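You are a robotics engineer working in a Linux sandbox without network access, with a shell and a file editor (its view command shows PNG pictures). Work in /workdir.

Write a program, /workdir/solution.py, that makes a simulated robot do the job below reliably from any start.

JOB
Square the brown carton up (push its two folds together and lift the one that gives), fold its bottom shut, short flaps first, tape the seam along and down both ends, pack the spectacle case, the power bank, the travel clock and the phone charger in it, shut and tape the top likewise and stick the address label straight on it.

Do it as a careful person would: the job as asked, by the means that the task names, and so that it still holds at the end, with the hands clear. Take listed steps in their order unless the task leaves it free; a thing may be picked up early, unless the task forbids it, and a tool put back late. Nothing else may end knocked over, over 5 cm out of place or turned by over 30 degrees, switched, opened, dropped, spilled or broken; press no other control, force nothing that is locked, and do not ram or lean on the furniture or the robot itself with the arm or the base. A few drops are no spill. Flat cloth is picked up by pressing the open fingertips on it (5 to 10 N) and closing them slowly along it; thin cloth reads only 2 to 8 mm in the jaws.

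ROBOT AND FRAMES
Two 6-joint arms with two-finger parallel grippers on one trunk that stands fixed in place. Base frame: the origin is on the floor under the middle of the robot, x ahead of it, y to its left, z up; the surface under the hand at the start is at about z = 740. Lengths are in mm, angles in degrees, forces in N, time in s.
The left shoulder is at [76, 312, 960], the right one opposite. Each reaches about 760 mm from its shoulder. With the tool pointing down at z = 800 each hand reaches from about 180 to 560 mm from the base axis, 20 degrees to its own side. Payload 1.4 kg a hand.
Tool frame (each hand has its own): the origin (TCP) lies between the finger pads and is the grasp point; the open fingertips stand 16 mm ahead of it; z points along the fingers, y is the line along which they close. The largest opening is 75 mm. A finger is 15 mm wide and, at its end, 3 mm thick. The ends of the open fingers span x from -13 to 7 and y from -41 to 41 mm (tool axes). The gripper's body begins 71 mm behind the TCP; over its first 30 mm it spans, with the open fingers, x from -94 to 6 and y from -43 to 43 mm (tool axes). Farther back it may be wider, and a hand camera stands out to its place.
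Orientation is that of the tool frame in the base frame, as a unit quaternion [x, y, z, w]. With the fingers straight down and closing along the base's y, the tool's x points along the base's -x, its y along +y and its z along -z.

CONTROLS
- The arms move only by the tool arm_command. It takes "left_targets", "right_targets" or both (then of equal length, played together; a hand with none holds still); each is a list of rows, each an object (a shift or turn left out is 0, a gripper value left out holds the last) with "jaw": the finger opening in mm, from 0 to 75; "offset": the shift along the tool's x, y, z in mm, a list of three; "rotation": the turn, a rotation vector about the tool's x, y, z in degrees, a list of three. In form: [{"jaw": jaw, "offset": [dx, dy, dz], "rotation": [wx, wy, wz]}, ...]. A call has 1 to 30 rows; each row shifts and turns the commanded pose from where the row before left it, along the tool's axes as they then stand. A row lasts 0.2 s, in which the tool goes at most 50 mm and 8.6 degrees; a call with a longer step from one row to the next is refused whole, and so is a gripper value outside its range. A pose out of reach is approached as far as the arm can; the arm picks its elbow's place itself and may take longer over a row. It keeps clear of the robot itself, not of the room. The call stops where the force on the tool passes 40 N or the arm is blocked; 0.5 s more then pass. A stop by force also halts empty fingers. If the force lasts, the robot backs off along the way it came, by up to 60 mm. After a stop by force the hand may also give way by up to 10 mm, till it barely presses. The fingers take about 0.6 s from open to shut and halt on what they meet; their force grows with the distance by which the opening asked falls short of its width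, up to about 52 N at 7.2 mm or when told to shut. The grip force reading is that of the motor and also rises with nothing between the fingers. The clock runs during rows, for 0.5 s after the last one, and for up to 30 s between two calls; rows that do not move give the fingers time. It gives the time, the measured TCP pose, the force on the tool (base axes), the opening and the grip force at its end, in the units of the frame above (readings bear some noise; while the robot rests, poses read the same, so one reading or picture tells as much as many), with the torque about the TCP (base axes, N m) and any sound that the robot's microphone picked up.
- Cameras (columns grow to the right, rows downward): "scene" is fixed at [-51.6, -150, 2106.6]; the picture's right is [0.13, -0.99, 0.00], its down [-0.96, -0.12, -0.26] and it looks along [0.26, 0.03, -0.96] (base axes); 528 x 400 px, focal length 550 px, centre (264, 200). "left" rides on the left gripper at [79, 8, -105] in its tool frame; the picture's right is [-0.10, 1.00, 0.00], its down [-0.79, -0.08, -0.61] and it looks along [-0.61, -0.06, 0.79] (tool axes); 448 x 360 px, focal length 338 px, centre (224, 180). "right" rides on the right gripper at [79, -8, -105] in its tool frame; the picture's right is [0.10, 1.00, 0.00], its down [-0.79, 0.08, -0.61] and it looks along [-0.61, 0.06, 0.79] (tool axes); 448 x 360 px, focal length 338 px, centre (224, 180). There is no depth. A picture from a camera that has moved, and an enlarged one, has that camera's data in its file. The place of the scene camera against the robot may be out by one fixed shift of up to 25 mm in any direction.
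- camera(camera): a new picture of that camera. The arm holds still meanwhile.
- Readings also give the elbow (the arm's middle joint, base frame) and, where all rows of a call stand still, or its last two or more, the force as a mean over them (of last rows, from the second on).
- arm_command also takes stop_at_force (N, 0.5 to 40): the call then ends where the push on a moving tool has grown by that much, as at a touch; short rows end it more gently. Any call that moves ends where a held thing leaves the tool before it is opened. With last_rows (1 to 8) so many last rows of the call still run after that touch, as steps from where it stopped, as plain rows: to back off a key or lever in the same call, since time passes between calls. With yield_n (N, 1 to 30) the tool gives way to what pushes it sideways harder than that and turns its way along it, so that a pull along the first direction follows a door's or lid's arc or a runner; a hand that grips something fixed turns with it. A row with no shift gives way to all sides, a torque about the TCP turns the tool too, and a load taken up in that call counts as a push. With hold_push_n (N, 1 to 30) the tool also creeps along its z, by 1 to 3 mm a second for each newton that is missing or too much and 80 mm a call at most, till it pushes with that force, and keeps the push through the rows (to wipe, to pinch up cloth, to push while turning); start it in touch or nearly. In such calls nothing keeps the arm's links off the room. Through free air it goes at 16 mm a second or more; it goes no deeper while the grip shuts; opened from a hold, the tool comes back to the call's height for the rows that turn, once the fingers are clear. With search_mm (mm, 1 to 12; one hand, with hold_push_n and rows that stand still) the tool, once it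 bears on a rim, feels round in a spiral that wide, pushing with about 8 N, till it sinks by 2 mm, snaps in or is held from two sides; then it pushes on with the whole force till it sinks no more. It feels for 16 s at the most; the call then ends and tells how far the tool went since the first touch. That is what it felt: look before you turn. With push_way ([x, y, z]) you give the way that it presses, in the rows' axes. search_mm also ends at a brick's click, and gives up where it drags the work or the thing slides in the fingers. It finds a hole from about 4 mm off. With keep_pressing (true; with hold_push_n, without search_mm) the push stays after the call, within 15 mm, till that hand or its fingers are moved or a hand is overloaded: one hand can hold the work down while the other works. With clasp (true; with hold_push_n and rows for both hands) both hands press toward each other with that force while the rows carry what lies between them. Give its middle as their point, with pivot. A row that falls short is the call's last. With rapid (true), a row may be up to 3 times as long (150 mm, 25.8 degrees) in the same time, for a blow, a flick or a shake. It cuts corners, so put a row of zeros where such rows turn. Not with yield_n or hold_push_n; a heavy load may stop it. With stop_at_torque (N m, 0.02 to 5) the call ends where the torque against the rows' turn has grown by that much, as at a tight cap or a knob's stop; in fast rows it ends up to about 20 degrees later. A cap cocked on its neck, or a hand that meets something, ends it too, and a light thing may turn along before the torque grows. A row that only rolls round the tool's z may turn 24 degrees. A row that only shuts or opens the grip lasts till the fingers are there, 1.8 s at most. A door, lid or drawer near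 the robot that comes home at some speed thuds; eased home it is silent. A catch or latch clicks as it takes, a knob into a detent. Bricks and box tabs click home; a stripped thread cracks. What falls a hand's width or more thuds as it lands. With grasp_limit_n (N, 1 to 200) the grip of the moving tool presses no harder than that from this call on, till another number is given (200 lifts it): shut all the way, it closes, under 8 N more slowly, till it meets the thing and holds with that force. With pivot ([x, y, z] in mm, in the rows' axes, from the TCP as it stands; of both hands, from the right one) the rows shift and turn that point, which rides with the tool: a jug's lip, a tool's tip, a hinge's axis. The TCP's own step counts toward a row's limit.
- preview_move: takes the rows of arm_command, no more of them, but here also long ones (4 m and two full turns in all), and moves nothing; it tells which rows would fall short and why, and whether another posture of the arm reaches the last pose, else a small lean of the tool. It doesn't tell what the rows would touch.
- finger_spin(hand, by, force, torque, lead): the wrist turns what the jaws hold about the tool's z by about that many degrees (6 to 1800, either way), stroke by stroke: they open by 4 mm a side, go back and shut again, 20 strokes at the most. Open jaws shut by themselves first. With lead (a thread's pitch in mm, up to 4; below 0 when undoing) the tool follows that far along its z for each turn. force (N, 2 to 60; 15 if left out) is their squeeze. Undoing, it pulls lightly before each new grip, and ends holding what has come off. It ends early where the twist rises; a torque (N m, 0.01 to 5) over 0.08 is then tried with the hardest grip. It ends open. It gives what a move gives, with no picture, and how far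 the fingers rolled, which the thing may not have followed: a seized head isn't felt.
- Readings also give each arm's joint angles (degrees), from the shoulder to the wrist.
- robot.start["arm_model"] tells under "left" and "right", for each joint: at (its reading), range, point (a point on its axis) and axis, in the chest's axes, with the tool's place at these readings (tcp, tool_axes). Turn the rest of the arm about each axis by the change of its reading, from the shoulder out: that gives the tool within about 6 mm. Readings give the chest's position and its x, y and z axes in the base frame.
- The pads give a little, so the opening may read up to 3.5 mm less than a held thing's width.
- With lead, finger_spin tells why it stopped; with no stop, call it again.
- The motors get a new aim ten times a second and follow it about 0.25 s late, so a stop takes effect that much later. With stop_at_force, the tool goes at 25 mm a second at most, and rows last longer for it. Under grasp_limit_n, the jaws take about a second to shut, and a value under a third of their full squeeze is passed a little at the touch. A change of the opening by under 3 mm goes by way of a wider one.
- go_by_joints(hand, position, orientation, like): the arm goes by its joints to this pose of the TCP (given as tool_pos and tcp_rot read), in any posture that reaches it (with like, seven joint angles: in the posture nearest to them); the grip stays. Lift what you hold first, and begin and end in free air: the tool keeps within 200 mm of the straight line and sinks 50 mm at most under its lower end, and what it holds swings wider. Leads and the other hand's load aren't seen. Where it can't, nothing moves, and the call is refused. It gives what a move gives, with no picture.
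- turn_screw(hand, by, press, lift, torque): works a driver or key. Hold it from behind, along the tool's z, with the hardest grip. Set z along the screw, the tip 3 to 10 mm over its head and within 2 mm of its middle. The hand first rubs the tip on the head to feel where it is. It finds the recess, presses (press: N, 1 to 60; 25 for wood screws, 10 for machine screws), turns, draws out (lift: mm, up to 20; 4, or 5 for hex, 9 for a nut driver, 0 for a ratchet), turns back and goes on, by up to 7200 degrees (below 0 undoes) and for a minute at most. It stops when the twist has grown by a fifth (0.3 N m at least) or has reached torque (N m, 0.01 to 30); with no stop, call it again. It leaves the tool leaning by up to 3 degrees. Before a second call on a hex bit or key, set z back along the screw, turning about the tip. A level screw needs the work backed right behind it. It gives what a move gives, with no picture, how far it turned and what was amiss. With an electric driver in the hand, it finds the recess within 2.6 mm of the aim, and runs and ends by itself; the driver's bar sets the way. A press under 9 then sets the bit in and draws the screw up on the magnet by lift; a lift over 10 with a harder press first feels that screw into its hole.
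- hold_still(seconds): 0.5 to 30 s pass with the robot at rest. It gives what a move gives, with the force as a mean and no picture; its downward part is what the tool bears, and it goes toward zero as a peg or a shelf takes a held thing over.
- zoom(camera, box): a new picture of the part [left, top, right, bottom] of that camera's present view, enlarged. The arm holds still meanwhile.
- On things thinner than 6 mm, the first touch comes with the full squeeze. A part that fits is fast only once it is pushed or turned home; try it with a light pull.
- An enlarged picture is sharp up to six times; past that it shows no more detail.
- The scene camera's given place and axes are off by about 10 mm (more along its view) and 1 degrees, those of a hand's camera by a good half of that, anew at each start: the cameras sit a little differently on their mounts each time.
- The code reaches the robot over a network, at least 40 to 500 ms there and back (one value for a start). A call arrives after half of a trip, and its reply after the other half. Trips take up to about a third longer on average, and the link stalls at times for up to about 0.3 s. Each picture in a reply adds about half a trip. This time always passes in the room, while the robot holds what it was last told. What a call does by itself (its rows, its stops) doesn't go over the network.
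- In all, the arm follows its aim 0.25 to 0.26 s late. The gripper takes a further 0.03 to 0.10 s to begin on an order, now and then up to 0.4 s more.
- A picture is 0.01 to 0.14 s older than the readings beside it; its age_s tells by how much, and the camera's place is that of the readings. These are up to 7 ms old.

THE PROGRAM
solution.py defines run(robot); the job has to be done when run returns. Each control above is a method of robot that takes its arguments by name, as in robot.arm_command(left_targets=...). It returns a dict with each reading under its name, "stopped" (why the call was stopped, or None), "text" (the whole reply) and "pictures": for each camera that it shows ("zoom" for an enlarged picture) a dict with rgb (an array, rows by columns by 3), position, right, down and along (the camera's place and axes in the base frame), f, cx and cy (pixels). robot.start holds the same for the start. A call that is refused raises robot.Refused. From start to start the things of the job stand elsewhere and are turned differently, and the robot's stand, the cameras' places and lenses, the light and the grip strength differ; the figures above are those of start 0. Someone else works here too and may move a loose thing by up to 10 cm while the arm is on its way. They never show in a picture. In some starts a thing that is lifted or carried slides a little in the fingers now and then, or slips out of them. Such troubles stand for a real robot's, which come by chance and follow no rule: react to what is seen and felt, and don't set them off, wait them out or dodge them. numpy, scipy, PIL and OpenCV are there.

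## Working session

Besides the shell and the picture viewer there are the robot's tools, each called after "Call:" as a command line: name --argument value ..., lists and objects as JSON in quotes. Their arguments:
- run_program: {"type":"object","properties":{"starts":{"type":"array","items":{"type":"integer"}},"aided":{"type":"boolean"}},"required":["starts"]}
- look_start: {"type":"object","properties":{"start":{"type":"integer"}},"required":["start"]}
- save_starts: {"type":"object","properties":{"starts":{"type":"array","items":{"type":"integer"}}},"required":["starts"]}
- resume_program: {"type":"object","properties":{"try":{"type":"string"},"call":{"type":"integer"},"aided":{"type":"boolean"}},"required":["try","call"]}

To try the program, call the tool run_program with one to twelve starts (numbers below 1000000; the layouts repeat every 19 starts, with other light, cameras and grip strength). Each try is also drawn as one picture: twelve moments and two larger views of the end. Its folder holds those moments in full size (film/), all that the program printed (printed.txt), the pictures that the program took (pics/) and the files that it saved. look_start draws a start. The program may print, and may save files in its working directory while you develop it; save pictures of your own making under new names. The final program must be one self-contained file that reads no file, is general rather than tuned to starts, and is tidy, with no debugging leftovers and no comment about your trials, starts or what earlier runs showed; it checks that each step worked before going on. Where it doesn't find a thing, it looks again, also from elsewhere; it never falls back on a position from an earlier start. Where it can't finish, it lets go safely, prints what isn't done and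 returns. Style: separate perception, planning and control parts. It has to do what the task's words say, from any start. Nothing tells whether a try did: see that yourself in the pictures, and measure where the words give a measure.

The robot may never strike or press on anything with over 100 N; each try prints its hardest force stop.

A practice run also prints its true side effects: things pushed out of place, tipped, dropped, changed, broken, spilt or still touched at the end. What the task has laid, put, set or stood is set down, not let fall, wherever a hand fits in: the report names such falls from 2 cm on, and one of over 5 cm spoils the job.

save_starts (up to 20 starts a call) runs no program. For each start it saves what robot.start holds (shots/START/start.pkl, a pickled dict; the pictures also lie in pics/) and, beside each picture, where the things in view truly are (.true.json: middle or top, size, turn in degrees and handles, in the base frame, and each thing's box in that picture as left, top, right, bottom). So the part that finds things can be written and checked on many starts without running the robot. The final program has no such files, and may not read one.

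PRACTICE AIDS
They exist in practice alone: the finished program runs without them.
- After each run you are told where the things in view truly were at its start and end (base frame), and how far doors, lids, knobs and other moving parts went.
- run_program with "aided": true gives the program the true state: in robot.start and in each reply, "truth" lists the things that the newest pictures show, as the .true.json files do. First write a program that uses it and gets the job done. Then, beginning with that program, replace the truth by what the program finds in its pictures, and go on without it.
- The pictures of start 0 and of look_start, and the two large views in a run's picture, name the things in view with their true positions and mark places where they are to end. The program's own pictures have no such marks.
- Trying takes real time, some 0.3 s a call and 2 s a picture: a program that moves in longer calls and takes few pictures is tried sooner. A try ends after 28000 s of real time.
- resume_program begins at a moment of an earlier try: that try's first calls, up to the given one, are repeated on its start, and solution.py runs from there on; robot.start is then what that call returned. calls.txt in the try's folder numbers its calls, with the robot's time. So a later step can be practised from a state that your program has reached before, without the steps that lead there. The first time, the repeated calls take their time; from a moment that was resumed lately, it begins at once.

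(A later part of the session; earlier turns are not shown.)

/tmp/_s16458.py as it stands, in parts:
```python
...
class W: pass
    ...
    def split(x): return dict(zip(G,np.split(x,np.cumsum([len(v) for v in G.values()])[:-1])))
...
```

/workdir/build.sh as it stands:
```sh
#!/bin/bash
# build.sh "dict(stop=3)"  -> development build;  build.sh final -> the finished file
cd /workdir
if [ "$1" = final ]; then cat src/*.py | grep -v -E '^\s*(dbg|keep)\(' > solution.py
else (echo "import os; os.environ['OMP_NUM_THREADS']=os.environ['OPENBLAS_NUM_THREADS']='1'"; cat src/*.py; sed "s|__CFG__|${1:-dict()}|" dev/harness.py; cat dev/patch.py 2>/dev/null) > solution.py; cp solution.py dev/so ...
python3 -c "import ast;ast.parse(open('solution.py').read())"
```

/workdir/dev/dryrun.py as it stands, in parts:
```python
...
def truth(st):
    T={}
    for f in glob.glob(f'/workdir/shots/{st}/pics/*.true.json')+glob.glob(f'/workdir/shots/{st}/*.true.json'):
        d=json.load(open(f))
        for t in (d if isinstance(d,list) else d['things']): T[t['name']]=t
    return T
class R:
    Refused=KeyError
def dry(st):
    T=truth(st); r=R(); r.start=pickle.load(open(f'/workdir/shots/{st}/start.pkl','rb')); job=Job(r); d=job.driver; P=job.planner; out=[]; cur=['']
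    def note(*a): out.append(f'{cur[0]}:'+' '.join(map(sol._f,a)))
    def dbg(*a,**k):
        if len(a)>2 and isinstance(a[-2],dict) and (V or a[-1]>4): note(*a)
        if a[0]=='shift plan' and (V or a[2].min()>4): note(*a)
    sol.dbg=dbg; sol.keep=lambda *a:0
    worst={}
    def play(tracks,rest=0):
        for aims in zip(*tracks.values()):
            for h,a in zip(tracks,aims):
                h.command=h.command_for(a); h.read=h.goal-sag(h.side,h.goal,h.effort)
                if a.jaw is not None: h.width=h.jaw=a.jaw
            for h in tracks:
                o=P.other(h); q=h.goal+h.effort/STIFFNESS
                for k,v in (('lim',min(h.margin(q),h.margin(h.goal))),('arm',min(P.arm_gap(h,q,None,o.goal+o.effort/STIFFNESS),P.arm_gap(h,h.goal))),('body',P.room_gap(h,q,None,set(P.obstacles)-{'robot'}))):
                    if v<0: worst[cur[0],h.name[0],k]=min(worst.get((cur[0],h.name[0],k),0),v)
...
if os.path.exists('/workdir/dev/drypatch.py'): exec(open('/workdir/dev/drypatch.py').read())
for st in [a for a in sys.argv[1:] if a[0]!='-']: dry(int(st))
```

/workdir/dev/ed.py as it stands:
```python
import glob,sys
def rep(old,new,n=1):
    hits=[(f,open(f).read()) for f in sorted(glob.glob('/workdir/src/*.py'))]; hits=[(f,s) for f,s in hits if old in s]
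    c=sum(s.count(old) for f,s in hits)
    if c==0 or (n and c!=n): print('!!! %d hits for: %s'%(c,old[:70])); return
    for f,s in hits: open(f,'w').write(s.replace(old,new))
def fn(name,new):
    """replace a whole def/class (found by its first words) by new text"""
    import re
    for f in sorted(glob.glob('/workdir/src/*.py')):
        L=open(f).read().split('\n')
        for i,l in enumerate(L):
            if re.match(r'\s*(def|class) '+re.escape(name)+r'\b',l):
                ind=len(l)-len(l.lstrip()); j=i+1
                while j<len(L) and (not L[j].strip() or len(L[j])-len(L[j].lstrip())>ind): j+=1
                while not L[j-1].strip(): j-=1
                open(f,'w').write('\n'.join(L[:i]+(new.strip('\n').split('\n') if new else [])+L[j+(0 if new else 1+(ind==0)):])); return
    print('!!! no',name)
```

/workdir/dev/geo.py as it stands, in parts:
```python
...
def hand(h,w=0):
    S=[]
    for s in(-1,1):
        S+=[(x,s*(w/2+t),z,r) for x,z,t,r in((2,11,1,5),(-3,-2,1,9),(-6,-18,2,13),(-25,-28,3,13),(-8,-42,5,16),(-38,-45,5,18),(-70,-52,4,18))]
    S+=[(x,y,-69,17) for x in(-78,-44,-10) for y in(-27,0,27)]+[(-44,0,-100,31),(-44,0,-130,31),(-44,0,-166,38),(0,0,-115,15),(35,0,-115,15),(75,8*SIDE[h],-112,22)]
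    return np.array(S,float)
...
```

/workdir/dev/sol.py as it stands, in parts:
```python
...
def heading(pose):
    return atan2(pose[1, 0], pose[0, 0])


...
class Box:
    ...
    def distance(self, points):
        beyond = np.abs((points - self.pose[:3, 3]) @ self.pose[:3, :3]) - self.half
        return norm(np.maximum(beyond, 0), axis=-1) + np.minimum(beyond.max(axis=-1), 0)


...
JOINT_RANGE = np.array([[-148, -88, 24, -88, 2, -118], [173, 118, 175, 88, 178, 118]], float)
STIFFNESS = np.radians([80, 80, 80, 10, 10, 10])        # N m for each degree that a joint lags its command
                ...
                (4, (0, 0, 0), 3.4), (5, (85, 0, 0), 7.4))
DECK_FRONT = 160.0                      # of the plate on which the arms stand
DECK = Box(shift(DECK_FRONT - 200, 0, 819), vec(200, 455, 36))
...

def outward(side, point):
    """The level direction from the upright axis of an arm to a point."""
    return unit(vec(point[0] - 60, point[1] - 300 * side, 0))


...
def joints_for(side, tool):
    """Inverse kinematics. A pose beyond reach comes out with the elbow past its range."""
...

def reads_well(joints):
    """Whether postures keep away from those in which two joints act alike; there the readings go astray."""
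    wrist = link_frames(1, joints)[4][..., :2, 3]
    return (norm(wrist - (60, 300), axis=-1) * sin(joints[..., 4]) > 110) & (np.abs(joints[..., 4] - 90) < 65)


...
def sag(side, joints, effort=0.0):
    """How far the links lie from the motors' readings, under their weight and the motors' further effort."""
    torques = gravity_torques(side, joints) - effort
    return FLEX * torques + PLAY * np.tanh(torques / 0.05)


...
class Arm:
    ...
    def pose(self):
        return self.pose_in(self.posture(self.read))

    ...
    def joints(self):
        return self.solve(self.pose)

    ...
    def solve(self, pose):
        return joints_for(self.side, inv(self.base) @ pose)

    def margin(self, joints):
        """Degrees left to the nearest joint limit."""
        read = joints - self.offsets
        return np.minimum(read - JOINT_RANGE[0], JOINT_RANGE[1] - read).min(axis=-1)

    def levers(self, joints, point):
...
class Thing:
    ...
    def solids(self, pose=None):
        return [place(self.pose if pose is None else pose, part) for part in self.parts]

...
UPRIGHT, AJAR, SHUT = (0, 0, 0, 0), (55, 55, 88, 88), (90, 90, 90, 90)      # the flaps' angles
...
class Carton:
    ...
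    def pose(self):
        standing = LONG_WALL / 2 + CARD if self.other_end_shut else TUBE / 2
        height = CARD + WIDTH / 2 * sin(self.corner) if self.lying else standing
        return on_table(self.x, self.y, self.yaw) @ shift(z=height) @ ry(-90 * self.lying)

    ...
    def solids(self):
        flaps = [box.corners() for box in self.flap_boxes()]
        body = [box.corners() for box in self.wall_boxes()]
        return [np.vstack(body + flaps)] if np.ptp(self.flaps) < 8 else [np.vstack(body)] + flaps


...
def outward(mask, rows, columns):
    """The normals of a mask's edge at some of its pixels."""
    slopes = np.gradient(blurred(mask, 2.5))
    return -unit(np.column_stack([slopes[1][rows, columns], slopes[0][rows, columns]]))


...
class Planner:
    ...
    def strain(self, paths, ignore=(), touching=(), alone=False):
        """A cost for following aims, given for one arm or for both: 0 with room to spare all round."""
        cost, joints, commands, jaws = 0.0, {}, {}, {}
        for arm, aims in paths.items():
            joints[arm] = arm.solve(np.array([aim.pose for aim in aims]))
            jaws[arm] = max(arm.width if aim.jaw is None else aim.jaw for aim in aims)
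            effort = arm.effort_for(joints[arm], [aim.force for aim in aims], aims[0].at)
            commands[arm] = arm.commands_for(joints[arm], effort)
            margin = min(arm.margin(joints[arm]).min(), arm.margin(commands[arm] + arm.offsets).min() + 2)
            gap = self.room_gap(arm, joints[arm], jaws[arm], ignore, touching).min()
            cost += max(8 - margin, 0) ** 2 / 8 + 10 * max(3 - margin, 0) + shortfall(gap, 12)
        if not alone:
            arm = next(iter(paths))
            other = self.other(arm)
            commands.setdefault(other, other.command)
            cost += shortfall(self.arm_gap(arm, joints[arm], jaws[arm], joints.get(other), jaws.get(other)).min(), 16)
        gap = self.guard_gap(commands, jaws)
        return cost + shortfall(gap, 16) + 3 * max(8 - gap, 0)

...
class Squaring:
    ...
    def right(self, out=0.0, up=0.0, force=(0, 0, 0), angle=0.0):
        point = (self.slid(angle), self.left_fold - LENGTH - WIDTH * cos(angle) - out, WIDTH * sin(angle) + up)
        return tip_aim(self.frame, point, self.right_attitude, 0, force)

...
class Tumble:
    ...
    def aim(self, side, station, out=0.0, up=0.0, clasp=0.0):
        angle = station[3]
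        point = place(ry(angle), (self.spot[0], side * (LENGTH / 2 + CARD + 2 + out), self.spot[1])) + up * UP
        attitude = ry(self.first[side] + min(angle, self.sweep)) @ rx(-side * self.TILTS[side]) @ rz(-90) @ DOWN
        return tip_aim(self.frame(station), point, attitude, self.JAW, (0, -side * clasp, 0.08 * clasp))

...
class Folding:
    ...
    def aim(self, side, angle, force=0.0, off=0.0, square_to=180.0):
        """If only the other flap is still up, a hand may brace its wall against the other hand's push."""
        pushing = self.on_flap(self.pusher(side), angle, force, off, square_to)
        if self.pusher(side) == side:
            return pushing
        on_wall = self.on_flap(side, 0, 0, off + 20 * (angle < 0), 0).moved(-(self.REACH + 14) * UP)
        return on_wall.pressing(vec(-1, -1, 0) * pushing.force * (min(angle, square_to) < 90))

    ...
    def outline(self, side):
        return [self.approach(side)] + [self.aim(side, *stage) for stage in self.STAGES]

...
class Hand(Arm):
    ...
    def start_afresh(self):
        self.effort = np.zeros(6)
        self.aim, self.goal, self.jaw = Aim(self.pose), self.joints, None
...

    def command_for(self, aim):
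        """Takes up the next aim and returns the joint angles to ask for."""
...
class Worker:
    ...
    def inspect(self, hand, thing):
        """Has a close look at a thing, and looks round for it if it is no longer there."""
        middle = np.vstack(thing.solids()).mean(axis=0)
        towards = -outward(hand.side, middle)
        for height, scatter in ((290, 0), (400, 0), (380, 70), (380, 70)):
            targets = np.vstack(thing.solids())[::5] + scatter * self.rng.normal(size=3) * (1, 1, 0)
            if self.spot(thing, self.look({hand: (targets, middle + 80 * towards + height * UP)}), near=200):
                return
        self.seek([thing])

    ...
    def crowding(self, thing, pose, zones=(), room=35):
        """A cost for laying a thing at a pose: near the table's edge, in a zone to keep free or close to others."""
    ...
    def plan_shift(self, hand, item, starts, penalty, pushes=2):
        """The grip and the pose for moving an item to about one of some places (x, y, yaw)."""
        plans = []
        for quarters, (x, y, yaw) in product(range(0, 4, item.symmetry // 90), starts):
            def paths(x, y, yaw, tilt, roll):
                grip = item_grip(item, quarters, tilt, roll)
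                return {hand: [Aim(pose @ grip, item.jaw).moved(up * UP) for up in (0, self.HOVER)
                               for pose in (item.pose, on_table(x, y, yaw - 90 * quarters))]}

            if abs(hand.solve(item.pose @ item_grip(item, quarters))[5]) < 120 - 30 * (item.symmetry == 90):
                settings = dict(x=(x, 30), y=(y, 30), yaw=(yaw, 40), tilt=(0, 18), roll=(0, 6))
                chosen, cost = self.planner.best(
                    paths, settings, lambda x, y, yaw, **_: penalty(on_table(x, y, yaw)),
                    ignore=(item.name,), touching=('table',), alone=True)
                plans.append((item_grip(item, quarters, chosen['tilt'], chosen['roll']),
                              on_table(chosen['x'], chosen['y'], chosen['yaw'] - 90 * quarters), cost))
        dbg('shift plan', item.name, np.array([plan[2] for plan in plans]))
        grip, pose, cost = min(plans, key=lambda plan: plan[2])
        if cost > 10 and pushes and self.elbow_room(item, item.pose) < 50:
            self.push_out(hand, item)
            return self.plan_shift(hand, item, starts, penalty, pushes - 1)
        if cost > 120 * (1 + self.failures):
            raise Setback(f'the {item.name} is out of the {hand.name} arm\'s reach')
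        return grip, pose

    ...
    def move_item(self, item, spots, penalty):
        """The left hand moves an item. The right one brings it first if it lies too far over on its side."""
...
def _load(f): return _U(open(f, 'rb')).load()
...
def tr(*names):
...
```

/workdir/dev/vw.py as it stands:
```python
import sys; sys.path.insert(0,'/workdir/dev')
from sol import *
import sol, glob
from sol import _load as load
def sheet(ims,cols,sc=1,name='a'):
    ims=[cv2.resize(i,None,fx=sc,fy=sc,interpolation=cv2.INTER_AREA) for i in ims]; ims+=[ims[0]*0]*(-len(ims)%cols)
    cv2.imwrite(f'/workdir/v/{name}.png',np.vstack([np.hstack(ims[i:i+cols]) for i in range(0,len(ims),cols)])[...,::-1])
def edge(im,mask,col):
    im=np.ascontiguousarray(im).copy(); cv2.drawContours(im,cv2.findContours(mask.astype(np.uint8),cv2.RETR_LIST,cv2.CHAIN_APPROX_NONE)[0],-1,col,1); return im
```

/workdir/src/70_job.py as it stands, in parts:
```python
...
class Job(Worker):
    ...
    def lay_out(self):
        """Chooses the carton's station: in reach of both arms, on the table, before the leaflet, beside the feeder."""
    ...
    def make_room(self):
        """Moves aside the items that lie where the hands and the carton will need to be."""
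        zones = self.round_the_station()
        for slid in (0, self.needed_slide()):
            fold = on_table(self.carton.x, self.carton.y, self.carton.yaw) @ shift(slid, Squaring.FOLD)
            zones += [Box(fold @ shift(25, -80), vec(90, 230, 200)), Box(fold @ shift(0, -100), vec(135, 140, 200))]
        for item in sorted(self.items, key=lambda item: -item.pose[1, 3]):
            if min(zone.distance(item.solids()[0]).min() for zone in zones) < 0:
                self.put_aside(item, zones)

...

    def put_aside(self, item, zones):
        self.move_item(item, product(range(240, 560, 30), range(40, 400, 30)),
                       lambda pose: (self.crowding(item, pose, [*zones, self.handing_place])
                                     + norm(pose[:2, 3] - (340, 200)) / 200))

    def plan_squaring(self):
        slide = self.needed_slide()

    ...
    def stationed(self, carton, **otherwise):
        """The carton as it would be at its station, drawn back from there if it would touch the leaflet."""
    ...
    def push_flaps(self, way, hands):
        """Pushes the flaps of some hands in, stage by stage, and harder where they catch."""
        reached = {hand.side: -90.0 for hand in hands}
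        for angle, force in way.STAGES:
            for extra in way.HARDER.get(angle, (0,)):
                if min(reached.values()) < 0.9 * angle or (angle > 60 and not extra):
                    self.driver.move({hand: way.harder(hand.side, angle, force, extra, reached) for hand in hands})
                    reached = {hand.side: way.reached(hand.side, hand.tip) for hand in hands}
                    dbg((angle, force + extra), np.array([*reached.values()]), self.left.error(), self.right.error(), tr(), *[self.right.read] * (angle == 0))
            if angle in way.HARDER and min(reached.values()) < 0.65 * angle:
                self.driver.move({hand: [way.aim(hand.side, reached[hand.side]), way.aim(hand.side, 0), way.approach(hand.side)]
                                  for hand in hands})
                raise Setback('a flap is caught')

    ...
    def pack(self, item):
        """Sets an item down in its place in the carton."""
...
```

Call:
resume_program --try "110_start112" --call 232 --aided true

```text
start 112: the program ran to its end; ended at 577 s after 21 calls; force stops 0; side effects: none; picture: runs/111_start112/film.png
truly, at the start (base frame, mm): spectacle case middle [544.0, 212.0, 757.0], turned 34.0 degrees; brown carton inside top [394.0, -200.0, 818.0], turned -98.0 degrees; power bank middle [349.0, -17.0, 751.0], turned -18.0 degrees; travel clock middle [403.0, 223.0, 753.0], turned 112.0 degrees; phone charger middle [455.0, 21.0, 754.0], turned -12.0 degrees; address label middle [550.0, 33.0, 815.0], turned -80.0 degrees; brown carton left bottom flap middle [358.0, -160.0, 748.0], turned to 0.0 degrees (shut 90.0, open 0.0); brown carton front bottom flap middle [350.0, -194.0, 742.0], turned to 0.0 degrees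 (shut 90.0, open 0.0); brown carton left wall middle [443.0, -171.0, 748.0], turned to 2.0 degrees (shut 90.0, open 0.0); brown carton back bottom flap middle [330.0, -343.0, 751.0], turned to 0.0 degrees (shut 90.0, open 0.0); brown carton left top flap middle [527.0, -183.0, 748.0], turned to 0.0 degrees (shut 90.0, open 0.0); brown carton back wall middle [418.0, -355.0, 751.0], turned to 178.0 degrees (shut 90.0, open 0.0); brown carton front top flap middle [526.0, -218.0, 742.0], turned to 0.0 degrees (shut 90.0, open 0.0); brown carton back top flap middle [506.0, -366.0, 751.0], turned to 0.0 degrees (shut 90.0, open 0.0); carton leaflet middle [662.0, -267.0, 883.0], turned -90.0 degrees; label feeder middle [576.0, 38.0, 777.0], turned -80.0 degrees
truly, at the end (base frame, mm): brown carton middle [329.0, -134.0, 866.0], turned -94.0 degrees; spectacle case middle [544.0, 212.0, 757.0], turned 34.0 degrees; power bank middle [388.0, 100.0, 751.0], turned 136.0 degrees; travel clock middle [403.0, 223.0, 753.0], turned 112.0 degrees; phone charger middle [334.0, 157.0, 754.0], turned -135.0 degrees; address label middle [550.0, 34.0, 818.0], turned -80.0 degrees; brown carton front bottom flap middle [359.0, -136.0, 940.0], turned to 53.1 degrees (shut 90.0, open 0.0); brown carton left bottom flap middle [412.0, -62.0, 910.0], turned to 94.4 degrees (shut 90.0, open 0.0); brown carton right bottom flap middle [399.0, -209.0, 910.0], turned to 94.5 degrees (shut 90.0, open 0.0); brown carton left wall middle [413.0, -24.0, 866.0], turned to 92.3 degrees (shut 90.0, open 0.0); brown carton right wall middle [398.0, -247.0, 866.0], turned to 92.3 degrees (shut 90.0, open 0.0); brown carton back bottom flap middle [452.0, -135.0, 940.0], turned to 53.0 degrees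 (shut 90.0, open 0.0); brown carton left top flap middle [413.0, -25.0, 782.0], turned to 1.3 degrees (shut 90.0, open 0.0); brown carton back wall middle [482.0, -137.0, 866.0], turned to 87.7 degrees (shut 90.0, open 0.0); brown carton front top flap middle [330.0, -134.0, 778.0], turned to 2.1 degrees (shut 90.0, open 0.0); brown carton right top flap middle [398.0, -247.0, 782.0], turned to 0.0 degrees (shut 90.0, open 0.0)
truly, parts that move: brown carton left bottom flap turns from 90 (shut) to 0 (open) degrees: 0 at the start, 0 to 156.4 on the way, 94.4 at the end; brown carton front bottom flap turns from 90 (shut) to 0 (open) degrees: 0 at the start, 0 to 90.5 on the way, 53.1 at the end; brown carton left wall turns from 90 (shut) to 0 (open) degrees: 2 at the start, 2 to 135.1 on the way, 92.3 at the end; brown carton back bottom flap turns from 90 (shut) to 0 (open) degrees: 0 at the start, 0 to 90.5 on the way, 53 at the end; brown carton left top flap turns from 90 (shut) to 0 (open) degrees: 0 at the start, 0 to 6.6 on the way, 1.3 at the end; brown carton back wall turns from 90 (shut) to 0 (open) degrees: 178 at the start, 45 to 178 on the way, 87.7 at the end; brown carton front top flap turns from 90 (shut) to 0 (open) degrees: 0 at the start, -0.2 to 6.9 on the way, 2.1 at the end; brown carton back top flap turns from 90 (shut) to 0 (open) degrees: 0 at the start, -3.2 to 1.6 on the way, 0.2 at the end
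8@253 real 481 cpu 9
```

```bash
cd /workdir && python3 - <<'EOF'
import sys; sys.path.insert(0,'dev')
from ed import *
rep("def outward(side, point):","def radial(side, point):")
rep("outward(hand.side,","radial(hand.side,",3)
EOF
cat > dev/f <<'EOF'
#!/bin/bash
/workdir/dev/seg $1 $2 ${3:-0} ${4:-9999} 300 | grep '^#' | sed -E 's/  +/ /g; s/\[ /[/g; s/ [lr]bf:9[0-9]\??//g; s/ [blr]w:[0-9]+\??//g' | grep -vE 'span|turned|down [0-9]|tumble' | cut -c1-${5:-170}
EOF
chmod +x dev/f; dev/f 111 112
```

```text
# 232 STEP 7 folding the long bottom flaps
# 232 fold {y=7.2 left_tilt=44.1 left_lean=-19.0 first_tilt=55.0 last_tilt=43.1 first_lean=14.2 last_lean=14.6} 2.5 r4*J4=88 pen0.0
# 235 (-18, 0) [-17.5 -26.8] [1. 1.8 -1. ] [0.2 0.6 -2.5] c335,-135,866 y-89 t90?
# 236 (0, 0) [-1.1 -22. ] [-1. 1.3 -1.2] [12.3 1.9 -4.2] c335,-135,866 y-89 t90? [7.5 45.2 49.7 78.9 34.8 -82. ]
# 237 (12, 4) [12.9 5.6] [0.4 3.8 -1.9] [6.1 0.1 -2.7] bbf:9 c335,-135,866 y-89 t90? fbf:10
# 238 (26, 7) [23.7 12.6] [-2.8 3.1 -2. ] [12.9 -1.8 -1.9] bbf:16 c335,-135,866 y-89 t90? fbf:21
# 239 (36, 8) [40.5 20.2] [4.1 2.6 -3. ] [14.8 -1.4 0.7] bbf:21 c335,-135,866 y-89 t90? fbf:43 ftf:4
# 240 (36, 9.3) [48. 32.] [4.7 3.8 -7.3] [7.5 -0.6 0.5] bbf:30 c335,-135,866 y-89 t90? fbf:54 ftf:7
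# 241 (36, 10.6) [55.3 39.5] [5.9 3.1 -10.5] [4.6 -0.1 -0.9] bbf:40 c335,-135,866 y-89 t90? fbf:62 ftf:7
# 242 (50, 8) [56.6 44.7] [2.2 3.3 -7.8] [5.5 -0.3 -0.4] bbf:46 c335,-135,866 y-89 t90? fbf:63 ftf:7
# 243 (50, 10) [65.8 55.4] [3.1 2.4 -10.8] [1.8 -1.8 -2.6] bbf:60 c335,-135,866 y-89 t90? fbf:73 ftf:6
# 244 (68, 7.6) [73.7 68. ] [-0.4 1.8 -8.5] [0.6 -2.6 -2.9] bbf:75 c335,-135,866 y-89 t90? fbf:81 ftf:5
# 245 (84, 7.5) [83.1 81.2] [2.9 2.8 -2.4] [3. -2.4 -1.4] bbf:90 c335,-135,866 y-89 t90? fbf:90 ftf:5
# 246 (91, 8.5) [83.6 82.4] [3.1 -0.1 3.5] [3.9 -2.2 3.8] bbf:90 c335,-135,866 y-89 t90? fbf:90 ftf:5
# 248 left [1, -1] bbf:53 c335,-135,866 y-89 t90? fbf:53
# 252 carton 0.96 401,-132/-4.0 c91.9 f[52 50 88 88] err [-4.5 4.5 0. ] | bbf:53 c329,-134,866 y-94 t90 fbf:53
# 253 DONE 7 clock 576.8 real 480.6 cpu 9.3
```

```bash
cd /workdir && python3 - <<'EOF'
import sys; sys.path.insert(0,'dev')
from ed import *
rep("""        read = joints - self.offsets
        return np.minimum(read - JOINT_RANGE[0], JOINT_RANGE[1] - read).min(axis=-1)
""","""        return range_left(joints - self.offsets)
""")
rep("""        \"\"\"Degrees left to the nearest joint limit.\"\"\"
        return range_left""","""        \"\"\"The range left as the robot reads it. The joints' true stops lie some degrees from there.\"\"\"
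        return range_left""")
rep("""def reads_well(joints):""","""def range_left(joints):
    \"\"\"Degrees left to the nearest joint limit.\"\"\"
    return np.minimum(joints - JOINT_RANGE[0], JOINT_RANGE[1] - joints).min(axis=-1)


def reads_well(joints):""")
rep("""            joints[arm] = arm.solve(np.array([aim.pose for aim in aims]))
""","""            poses = np.array([aim.pose for aim in aims])
            joints[arm] = arm.solve(poses)
""")
rep("""            margin = min(arm.margin(joints[arm]).min(), arm.margin(commands[arm] + arm.offsets).min() + 2)
""","""            margin = np.min([arm.margin(joints[arm]), range_left(commands[arm]) + 2,
                             range_left(joints_for(arm.side, poses)) + TRUE_SLACK])
""")
rep("""DECK_FRONT = 160.0 ""","""TRUE_SLACK = 5
DECK_FRONT = 160.0 """)
s=open('dev/dryrun.py').read()
s=s.replace("h.read=h.goal-sag(h.side,h.goal,h.effort)","h.read=h.command-h.effort/STIFFNESS-h.lag if CAL else h.goal-sag(h.side,h.goal,h.effort)")
s=s.replace("def dry(st):\n    T=truth(st);","def dry(st):\n    CAL=st if '_' in st else None; st=int(st.split('start')[-1])%19; sol.TRUE_SLACK=float(os.environ.get('TS',5))\n    T=truth(st);")
s=s.replace("    def note(*a):","    if CAL:\n        for h,o in zip(job.hands,sol._load(f'/workdir/runs/{CAL}/state_2.pkl')[0].hands): h.base,h.offsets=o.base,o.offsets; h.start_afresh()\n    def note(*a):")
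s=s.replace("dry(int(st))","dry(st)")
open('dev/dryrun.py','w').write(s)
EOF
./build.sh "dict(stop=8)"; (TS=99 timeout 560 python3 dev/dryrun.py 110_start112 110_start136 > /tmp/d1.txt 2>&1 &) ; timeout 560 python3 dev/dryrun.py 110_start112 110_start136 > /tmp/d2.txt 2>&1; sleep 10; cat /tmp/d1.txt /tmp/d2.txt | cut -c1-200
```

```text
== 17 flat 439,-206/-8 st 409,-128 feeder 550,33/10 cpu 215 
    2:shift plan phone charger [65.5 65.5 41.7 41.5]
    2:push out {heading=219.5 lean=30.0 tilt=-31.3 turned=88.4} 15.8 l2s11:s label=6 pen2.2 {heading=168.2 lean=28.8 tilt=-21.3 turned=-100.4} 133.1 l3J6=114 l2s10:s label=-2 pen32.4 {heading=149.5 le
    2:shift plan phone charger [66.  66.4 41.9 40.1]
    2:push out {heading=219.8 lean=29.7 tilt=-31.4 turned=89.7} 15.8 l2s11:s label=6 pen2.2 {heading=194.6 lean=14.2 tilt=29.1 turned=-106.6} 114.3 l3J6=114 l2s20:s label=-11 pen27.8 {heading=146.8 le
    2:shift plan phone charger [66.1 65.4 41.6 40.2]
    4:squaring 0 {x=-19.4 left_tilt=34.5 left_late_tilt=53.6 left_lean=-35.3 right_tilt=33.2 right_lean=-11.6} 39.6 l3s28:table=5 l3s13:s label=2
    5:tumble {middle=-28.8 skew=0.0 short_by=1.7 x=-15.5 z=16.2 turning_x=8.1 yaw=-7.0} 16.7 l2s28:s label=3 G4r3s-18=16 pen0.0
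    5:tumble {middle=-56.2 skew=-2.7 short_by=0.1 x=-15.6 z=17.0 turning_x=-31.7 yaw=-0.2} 45.4 l2s28:s label=3 pen23.3
    6:fold {x=-24.1 left_lean=-1.4 right_lean=-1.4 left_tilt=8.4 right_tilt=7.6} 7.2  pen6.6
    15:fold {x=-24.0 left_lean=-1.3 right_lean=-1.5 left_tilt=8.7 right_tilt=8.4} 7.6  pen7.0
    18:label -1 {pitch=30.1 skew=-18.4 roll=5.6 y=-9.2} 26.3 l5s13:s label=7 pen11.6
    18:label 1 {pitch=28.0 skew=11.1 roll=3.3 y=-6.1} 76.3 l7J6=-116 pen71.1
== 3 flat 485,-263/1 st 415,-122 feeder 683,41/-5 cpu 158 
    2:shift plan travel clock [6.9 5.7 5.5 5.4]
    3:gun shift {tilt=-8.8 roll=-12.3 last_roll=-5.3 x=-126.1 y=-27.2 turned=2.2} 83.8 r6J6=111 r4s31:ht side=-6 pen23.4
    4:squaring 0 {x=7.2 left_tilt=38.0 left_late_tilt=51.4 left_lean=-6.4 right_tilt=29.5 right_lean=-22.6} 8.8 
    6:fold {x=-34.1 left_lean=-12.1 right_lean=-12.1 left_tilt=8.0 right_tilt=8.0} 9.2  pen5.3
    7:fold {y=11.8 left_tilt=43.8 left_lean=-18.5 first_tilt=58.0 last_tilt=43.0 first_lean=11.9 last_lean=10.3} 10.6 r2J4=86 pen0.1
    15:fold {x=-30.4 left_lean=-13.7 right_lean=1.3 left_tilt=8.2 right_tilt=7.3} 9.9  pen5.9
    18:label 1 {pitch=28.1 skew=13.6 roll=-9.0 y=-8.2} 58.6 l7J6=-115 pen44.7
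    20:gun shift {tilt=-18.3 roll=-0.1 last_roll=-5.7} 61.3  pen55.8
== 17 flat 439,-206/-8 st 409,-128 feeder 550,33/10 cpu 251 
    2:shift plan phone charger [65.5 65.5 41.7 41.5]
    2:push out {heading=219.5 lean=30.0 tilt=-31.3 turned=88.4} 15.8 l2s11:s label=6 pen2.2 {heading=168.2 lean=28.8 tilt=-21.3 turned=-100.4} 133.1 l3J6=114 l2s10:s label=-2 pen32.4 {heading=149.5 le
    2:shift plan phone charger [66.  66.4 41.9 40.1]
    2:push out {heading=219.8 lean=29.7 tilt=-31.4 turned=89.7} 15.8 l2s11:s label=6 pen2.2 {heading=194.6 lean=14.2 tilt=29.1 turned=-106.6} 114.3 l3J6=114 l2s20:s label=-11 pen27.8 {heading=146.8 le
    2:shift plan phone charger [66.1 65.4 41.6 40.2]
    4:squaring 0 {x=-19.3 left_tilt=34.5 left_late_tilt=53.6 left_lean=-35.2 right_tilt=33.3 right_lean=-11.8} 39.6 l3s28:table=5 l3s13:s label=1
    5:tumble {middle=-30.1 skew=1.0 short_by=2.3 x=-15.4 z=16.2 turning_x=9.9 yaw=-8.6} 17.1 l2s28:s label=3 G4r3s-18=16 pen0.0
    5:tumble {middle=-56.2 skew=-2.7 short_by=0.1 x=-15.6 z=17.0 turning_x=-31.7 yaw=-0.2} 45.4 l2s28:s label=3 pen23.3
    6:fold {x=-23.5 left_lean=-1.7 right_lean=-1.8 left_tilt=8.6 right_tilt=7.5} 8.8  pen6.9
    7:fold {y=11.5 left_tilt=43.8 left_lean=-18.9 first_tilt=59.3 last_tilt=43.3 first_lean=11.5 last_lean=14.2} 12.5  pen0.1
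    15:fold {x=-24.2 left_lean=-1.3 right_lean=-1.3 left_tilt=8.2 right_tilt=8.4} 7.1  pen6.5
    18:label -1 {pitch=30.0 skew=-18.7 roll=5.5 y=-7.3} 26.3 l5s13:s label=6 pen11.3
    18:label 1 {pitch=27.2 skew=13.2 roll=-0.7 y=-2.8} 78.2 l7J6=-114 pen74.0
== 3 flat 485,-263/1 st 415,-122 feeder 683,41/-5 cpu 180 7r-lim-0
    2:shift plan phone charger [13.1 13.1  7.5  4.3]
    2:shift plan travel clock [7.9 7.  5.8 5.9]
    3:gun shift {tilt=-14.5 roll=-8.9 last_roll=3.5 x=-123.3 y=-25.2 turned=2.5} 82.2 r6J6=111 r5s31:ht side=-4 pen29.2
    4:squaring 0 {x=9.6 left_tilt=37.5 left_late_tilt=51.8 left_lean=-10.3 right_tilt=29.0 right_lean=-22.8} 11.5 
    6:fold {x=-37.4 left_lean=-10.5 right_lean=-10.6 left_tilt=8.1 right_tilt=6.5} 9.1  pen5.2
    7:fold {y=12.2 left_tilt=43.7 left_lean=-18.4 first_tilt=60.0 last_tilt=40.5 first_lean=11.5 last_lean=12.4} 13.7 r2J4=84 r4*J4=87 pen0.3
    15:fold {x=-24.2 left_lean=-1.3 right_lean=-1.4 left_tilt=8.3 right_tilt=7.1} 7.3  pen6.6
    18:label 1 {pitch=27.8 skew=13.7 roll=-8.8 y=-4.0} 59.1 l7J6=-115 pen46.1
    20:gun shift {tilt=-19.2 roll=-0.6 last_roll=-5.7} 61.8  pen55.8
```

```bash
cd /workdir && dev/g 110 112 'shift plan|push out' 150; python3 - <<'EOF'
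import sys; sys.path.insert(0,'dev')
from ed import *
rep("TRUE_SLACK = 5\n","")
rep("poses)) + TRUE_SLACK])","poses)) + 5])")
fn('put_aside','''    def put_aside(self, item, zones):
        def penalty(pose):
            in_the_way = np.interp(self.handing_place.distance(item.solids(pose)[0]).min(), (-40, 15), (10, 0))
            return self.crowding(item, pose, zones) + in_the_way + norm(pose[:2, 3] - (340, 200)) / 200

        self.move_item(item, product(range(240, 560, 30), range(40, 400, 30)), penalty)
''')
rep("        if cost > 10 and pushes and","        if cost - penalty(pose) > 9 and pushes and")
EOF
./build.sh "dict(stop=8)"; cat > dev/packdry.py <<'EOF'
# packdry.py runs : make_room and the hand-overs from a saved state_2, kinematically
import sys; sys.path.insert(0,'/workdir/dev')
from vw import *
for run in sys.argv[1:]:
    job=sol._load(f'/workdir/runs/{run}/state_2.pkl')[0]; d=job.driver; out=[]; want=[0]
    def dbg(*a,**k):
        if a and a[0]=='shift plan': out.append('%s:%.0f'%(a[1][:3],a[2].min()))
        if a and a[0]=='push out': out.append('PUSH')
    sol.dbg=dbg; sol.keep=lambda *a:0
    def play(tracks,rest=0):
        for aims in zip(*tracks.values()):
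            for h,a in zip(tracks,aims):
                h.command=h.command_for(a); h.read=h.command-h.effort/STIFFNESS-h.lag
                if a.jaw is not None: h.width=h.jaw=a.jaw
    d.play=play; d.get_in_step=lambda h:0; d.wait=lambda s:0; d.views=lambda h,**k:[None]; d.settle=lambda *a,**k:0
    def grip(h,o): h.width=o or want[0]; h.aim=replace(h.aim,jaw=None); want[0]=0; return h.width
    d.grip=grip
    def spot(th,*a,**k): want[0]=th.width-1.5; job.note(th); return True
    job.spot=spot; sol.find_carton=lambda e,*a,**k:(e,1); sol.seen_share=lambda *a:1
    sd=job.set_down; lf=job.lift
    def set_down(h,t,g,p): sd(h,t,g,p); out.append('%s>%.0f,%.0f/%.0f'%(h.name[0],*t.pose[:2,3],heading(t.pose)))
    def lift(h,t,g):
        lf(h,t,g)
        if h is job.right: out.append('elb%.0f;'%h.read[2])
    job.set_down=set_down; job.lift=lift; job.lay_out(); t0=time.process_time()
    try:
        job.make_room(); out.append('|'); job.note(job.stationed(job.carton,lying=False,other_end_shut=True,flaps=UPRIGHT))
        for it in job.items: job.pack(it)
    except Setback as e: out.append('FAIL %s'%e)
    print(run,int(run.split('start')[1])%19,'edge %.0f'%job.table.outline[:,0,0].min(),*out,'cpu %.0f'%(time.process_time()-t0),flush=True)
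EOF
(timeout 570 python3 dev/packdry.py 110_start117 110_start136 110_start112 110_start126 110_start127 110_start118 > /tmp/d1.txt 2>&1 &) ; timeout 560 python3 dev/packdry.py 110_start108 110_start115 108_start60 107_start42 107_start43 107_start44 > /tmp/d2.txt 2>&1; sleep 5; cat /tmp/d1.txt /tmp/d2.txt
```

```text
# 79 shift plan phone charger [27.3 27.4 65.9 65.7]
# 79 push out {heading=221.9 lean=26.3 tilt=-31.5 turned=90.1} 12.4 pen1.3 {heading=195.7 lean=32.1 tilt=35.4 turned=-104.9} 110.2 l3J6=114 l3s13:tabl
# 87 shift plan phone charger [0.2 0.4 0.2 0.4]
# 106 shift plan power bank [1.6 1.9 0.6 0.7]
110_start117 3 edge 310 spe:0 l>390,190/0 pho:3 l>478,102/91 tra:4 l>393,277/-90 | spe:3 l>365,64/0 elb53; pow:2 l>372,70/-0 elb70; tra:1 l>382,71/45 elb54; pho:2 l>373,75/169 elb75; cpu 79
110_start108 13 edge 260 tra:1 l>332,251/44 pow:1 l>508,270/1 | spe:0 l>329,71/11 elb51; pow:0 l>330,70/45 elb76; tra:0 l>330,70/45 elb61; pho:5 l>330,70/-1 elb58; cpu 28
110_start115 1 edge 270 pow:2 l>544,208/-48 tra:7 l>304,175/6 | spe:0 l>339,72/6 elb54; pow:0 l>353,71/38 elb73; tra:0 l>353,69/133 elb57; pho:1 l>340,70/1 elb58; cpu 37
108_start60 3 edge 320 spe:0 l>390,190/0 pho:5 l>493,104/-98 tra:3 l>485,271/-12 | spe:4 l>378,101/-11 elb63; pow:1 l>390,70/-0 elb63; tra:1 l>390,75/-42 elb51; pho:2 l>372,78/-10 elb48; cpu 62
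Traceback (most recent call last):
  File "/workdir/dev/packdry.py", line 27, in <module>
    job.make_room(); out.append('|'); job.note(job.stationed(job.carton,lying=False,other_end_shut=True,flaps=UPRIGHT))
    ~~~~~~~~~~~~~^^
  File "/workdir/dev/sol.py", line 2306, in make_room
    self.put_aside(item, zones)
    ~~~~~~~~~~~~~~^^^^^^^^^^^^^
  File "/workdir/dev/sol.py", line 2317, in put_aside
    self.move_item(item, product(range(240, 560, 30), range(40, 400, 30)), penalty)
    ~~~~~~~~~~~~~~^^^^^^^^^^^^^^^^^^^^^^^^^^^^^^^^^^^^^^^^^^^^^^^^^^^^^^^^^^^^^^^^^
  File "/workdir/dev/sol.py", line 2149, in move_item
    self.carry(self.left, item, spots, penalty)
    ~~~~~~~~~~^^^^^^^^^^^^^^^^^^^^^^^^^^^^^^^^^
  File "/workdir/dev/sol.py", line 2141, in carry
    self.set_down(hand, item, *self.pick_up(hand, item, lambda: self.plan_shift(hand, item, starts, penalty)))
    ~~~~~~~~~~~~~^^^^^^^^^^^^^^^^^^^^^^^^^^^^^^^^^^^^^^^^^^^^^^^^^^^^^^^^^^^^^^^^^^^^^^^^^^^^^^^^^^^^^^^^^^^^^
  File "/workdir/dev/packdry.py", line 21, in set_down
    def set_down(h,t,g,p): sd(h,t,g,p); out.append('%s>%.0f,%.0f/%.0f'%(h.name[0],*t.pose[:2,3],heading(t.pose)))
                           ~~^^^^^^^^^
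  File "/workdir/dev/sol.py", line 2056, in set_down
    self.travel({hand: aim.moved(self.HOVER * UP)})
    ~~~~~~~~~~~^^^^^^^^^^^^^^^^^^^^^^^^^^^^^^^^^^^^
  File "/workdir/dev/sol.py", line 1911, in travel
    return self.swing_to(goals, jaw, rest)
           ~~~~~~~~~~~~~^^^^^^^^^^^^^^^^^^
  File "/workdir/dev/sol.py", line 1929, in swing_to
    self.driver.swing({hand: self.planner.route(hand, goals[hand], widest)}, jaw, speed, rest)
                             ~~~~~~~~~~~~~~~~~~^^^^^^^^^^^^^^^^^^^^^^^^^^^
  File "/workdir/dev/sol.py", line 2960, in _route2
    try: return _route(P, arm, goal, jaw)
                ~~~~~~^^^^^^^^^^^^^^^^^^^
  File "/workdir/dev/sol.py", line 1255, in route
    end_gaps, inside = self.gap(arm, ends, jaw), self.over_table(arm, ends).min()
                                                 ~~~~~~~~~~~~~~~^^^^^^^^^^^
  File "/workdir/dev/sol.py", line 1146, in over_table
    return np.array([self.table.room([point]) for point in arm.tool(joints)[:, :3, 3]])
                     ^^^^^^^^^^
AttributeError: 'Planner' object has no attribute 'table'
```

```bash
cd /workdir && sed -i 's/job.lay_out(); t0/job.planner.table=job.table; job.lay_out(); t0/' dev/packdry.py; timeout 400 python3 dev/packdry.py 107_start42 107_start43 107_start44 107_start38 107_start45 > /tmp/d2.txt 2>&1; sleep 5; tail -n +2 /tmp/d1.txt | tail -8; tail -5 /tmp/d2.txt
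```

```text
110_start136 3 edge 320 spe:0 l>390,190/0 pho:4 l>508,279/134 tra:3 l>513,98/65 | spe:3 l>377,102/-33 elb52; pow:2 l>390,70/-0 elb64; tra:2 l>391,74/48 elb53; pho:2 l>372,76/170 elb75; cpu 69
110_start112 17 edge 260 pho:28 PUSH pho:28 PUSH pho:28 l>437,128/49 pow:2 l>308,214/90 | spe:0 l>332,69/-8 elb61; pow:0 l>330,70/45 elb77; tra:0 l>330,70/45 elb59; pho:0 l>330,70/0 elb60; cpu 90
107_start42 4 edge 210 pow:0 l>300,220/45 tra:1 l>448,249/-90 | spe:0 l>326,73/3 elb46; pow:0 l>330,70/45 elb71; tra:0 l>330,70/45 elb54; pho:4 l>331,88/-15 elb47; cpu 24
107_start43 5 edge 260 pow:2 l>306,254/-2 | spe:0 l>337,71/13 elb52; pow:0 l>355,68/45 elb72; tra:0 l>330,70/45 elb62; pho:0 l>330,70/45 elb50; cpu 21
107_start44 6 edge 260 tra:0 l>390,280/45 pow:1 l>479,191/-92 pho:1 l>536,307/0 | spe:0 l>334,75/9 elb45; pow:0 l>330,70/45 elb74; tra:0 l>330,70/45 elb58; pho:0 l>335,66/43 elb43; cpu 25
107_start38 0 edge 160 spe:0 l>330,220/0 tra:4 l>419,308/-90 pow:1 l>304,306/0 | spe:0 l>331,71/-1 elb51; pow:0 l>330,70/45 elb73; tra:0 l>330,70/45 elb56; pho:1 l>328,70/-0 elb54; cpu 39
107_start45 7 edge 160 tra:2 l>505,275/-11 | spe:1 l>330,96/-45 elb50; pow:50 PUSH pow:50 PUSH pow:50 l>329,69/-180 elb71; tra:0 l>330,70/-45 elb55; pho:0 l>306,74/-170 elb57; cpu 95
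```

```bash
cd /workdir && python3 - <<'EOF'
import sys; sys.path.insert(0,'dev')
from ed import *
rep(", tr(), *[self.right.read] * (angle == 0))",", tr())")
EOF
./build.sh final && python3 dev/lint.py; ./build.sh "dict()"; cp -r src dev/src_112
```

```text
unused var side 1406 stance
unused var angle 1406 stance
```

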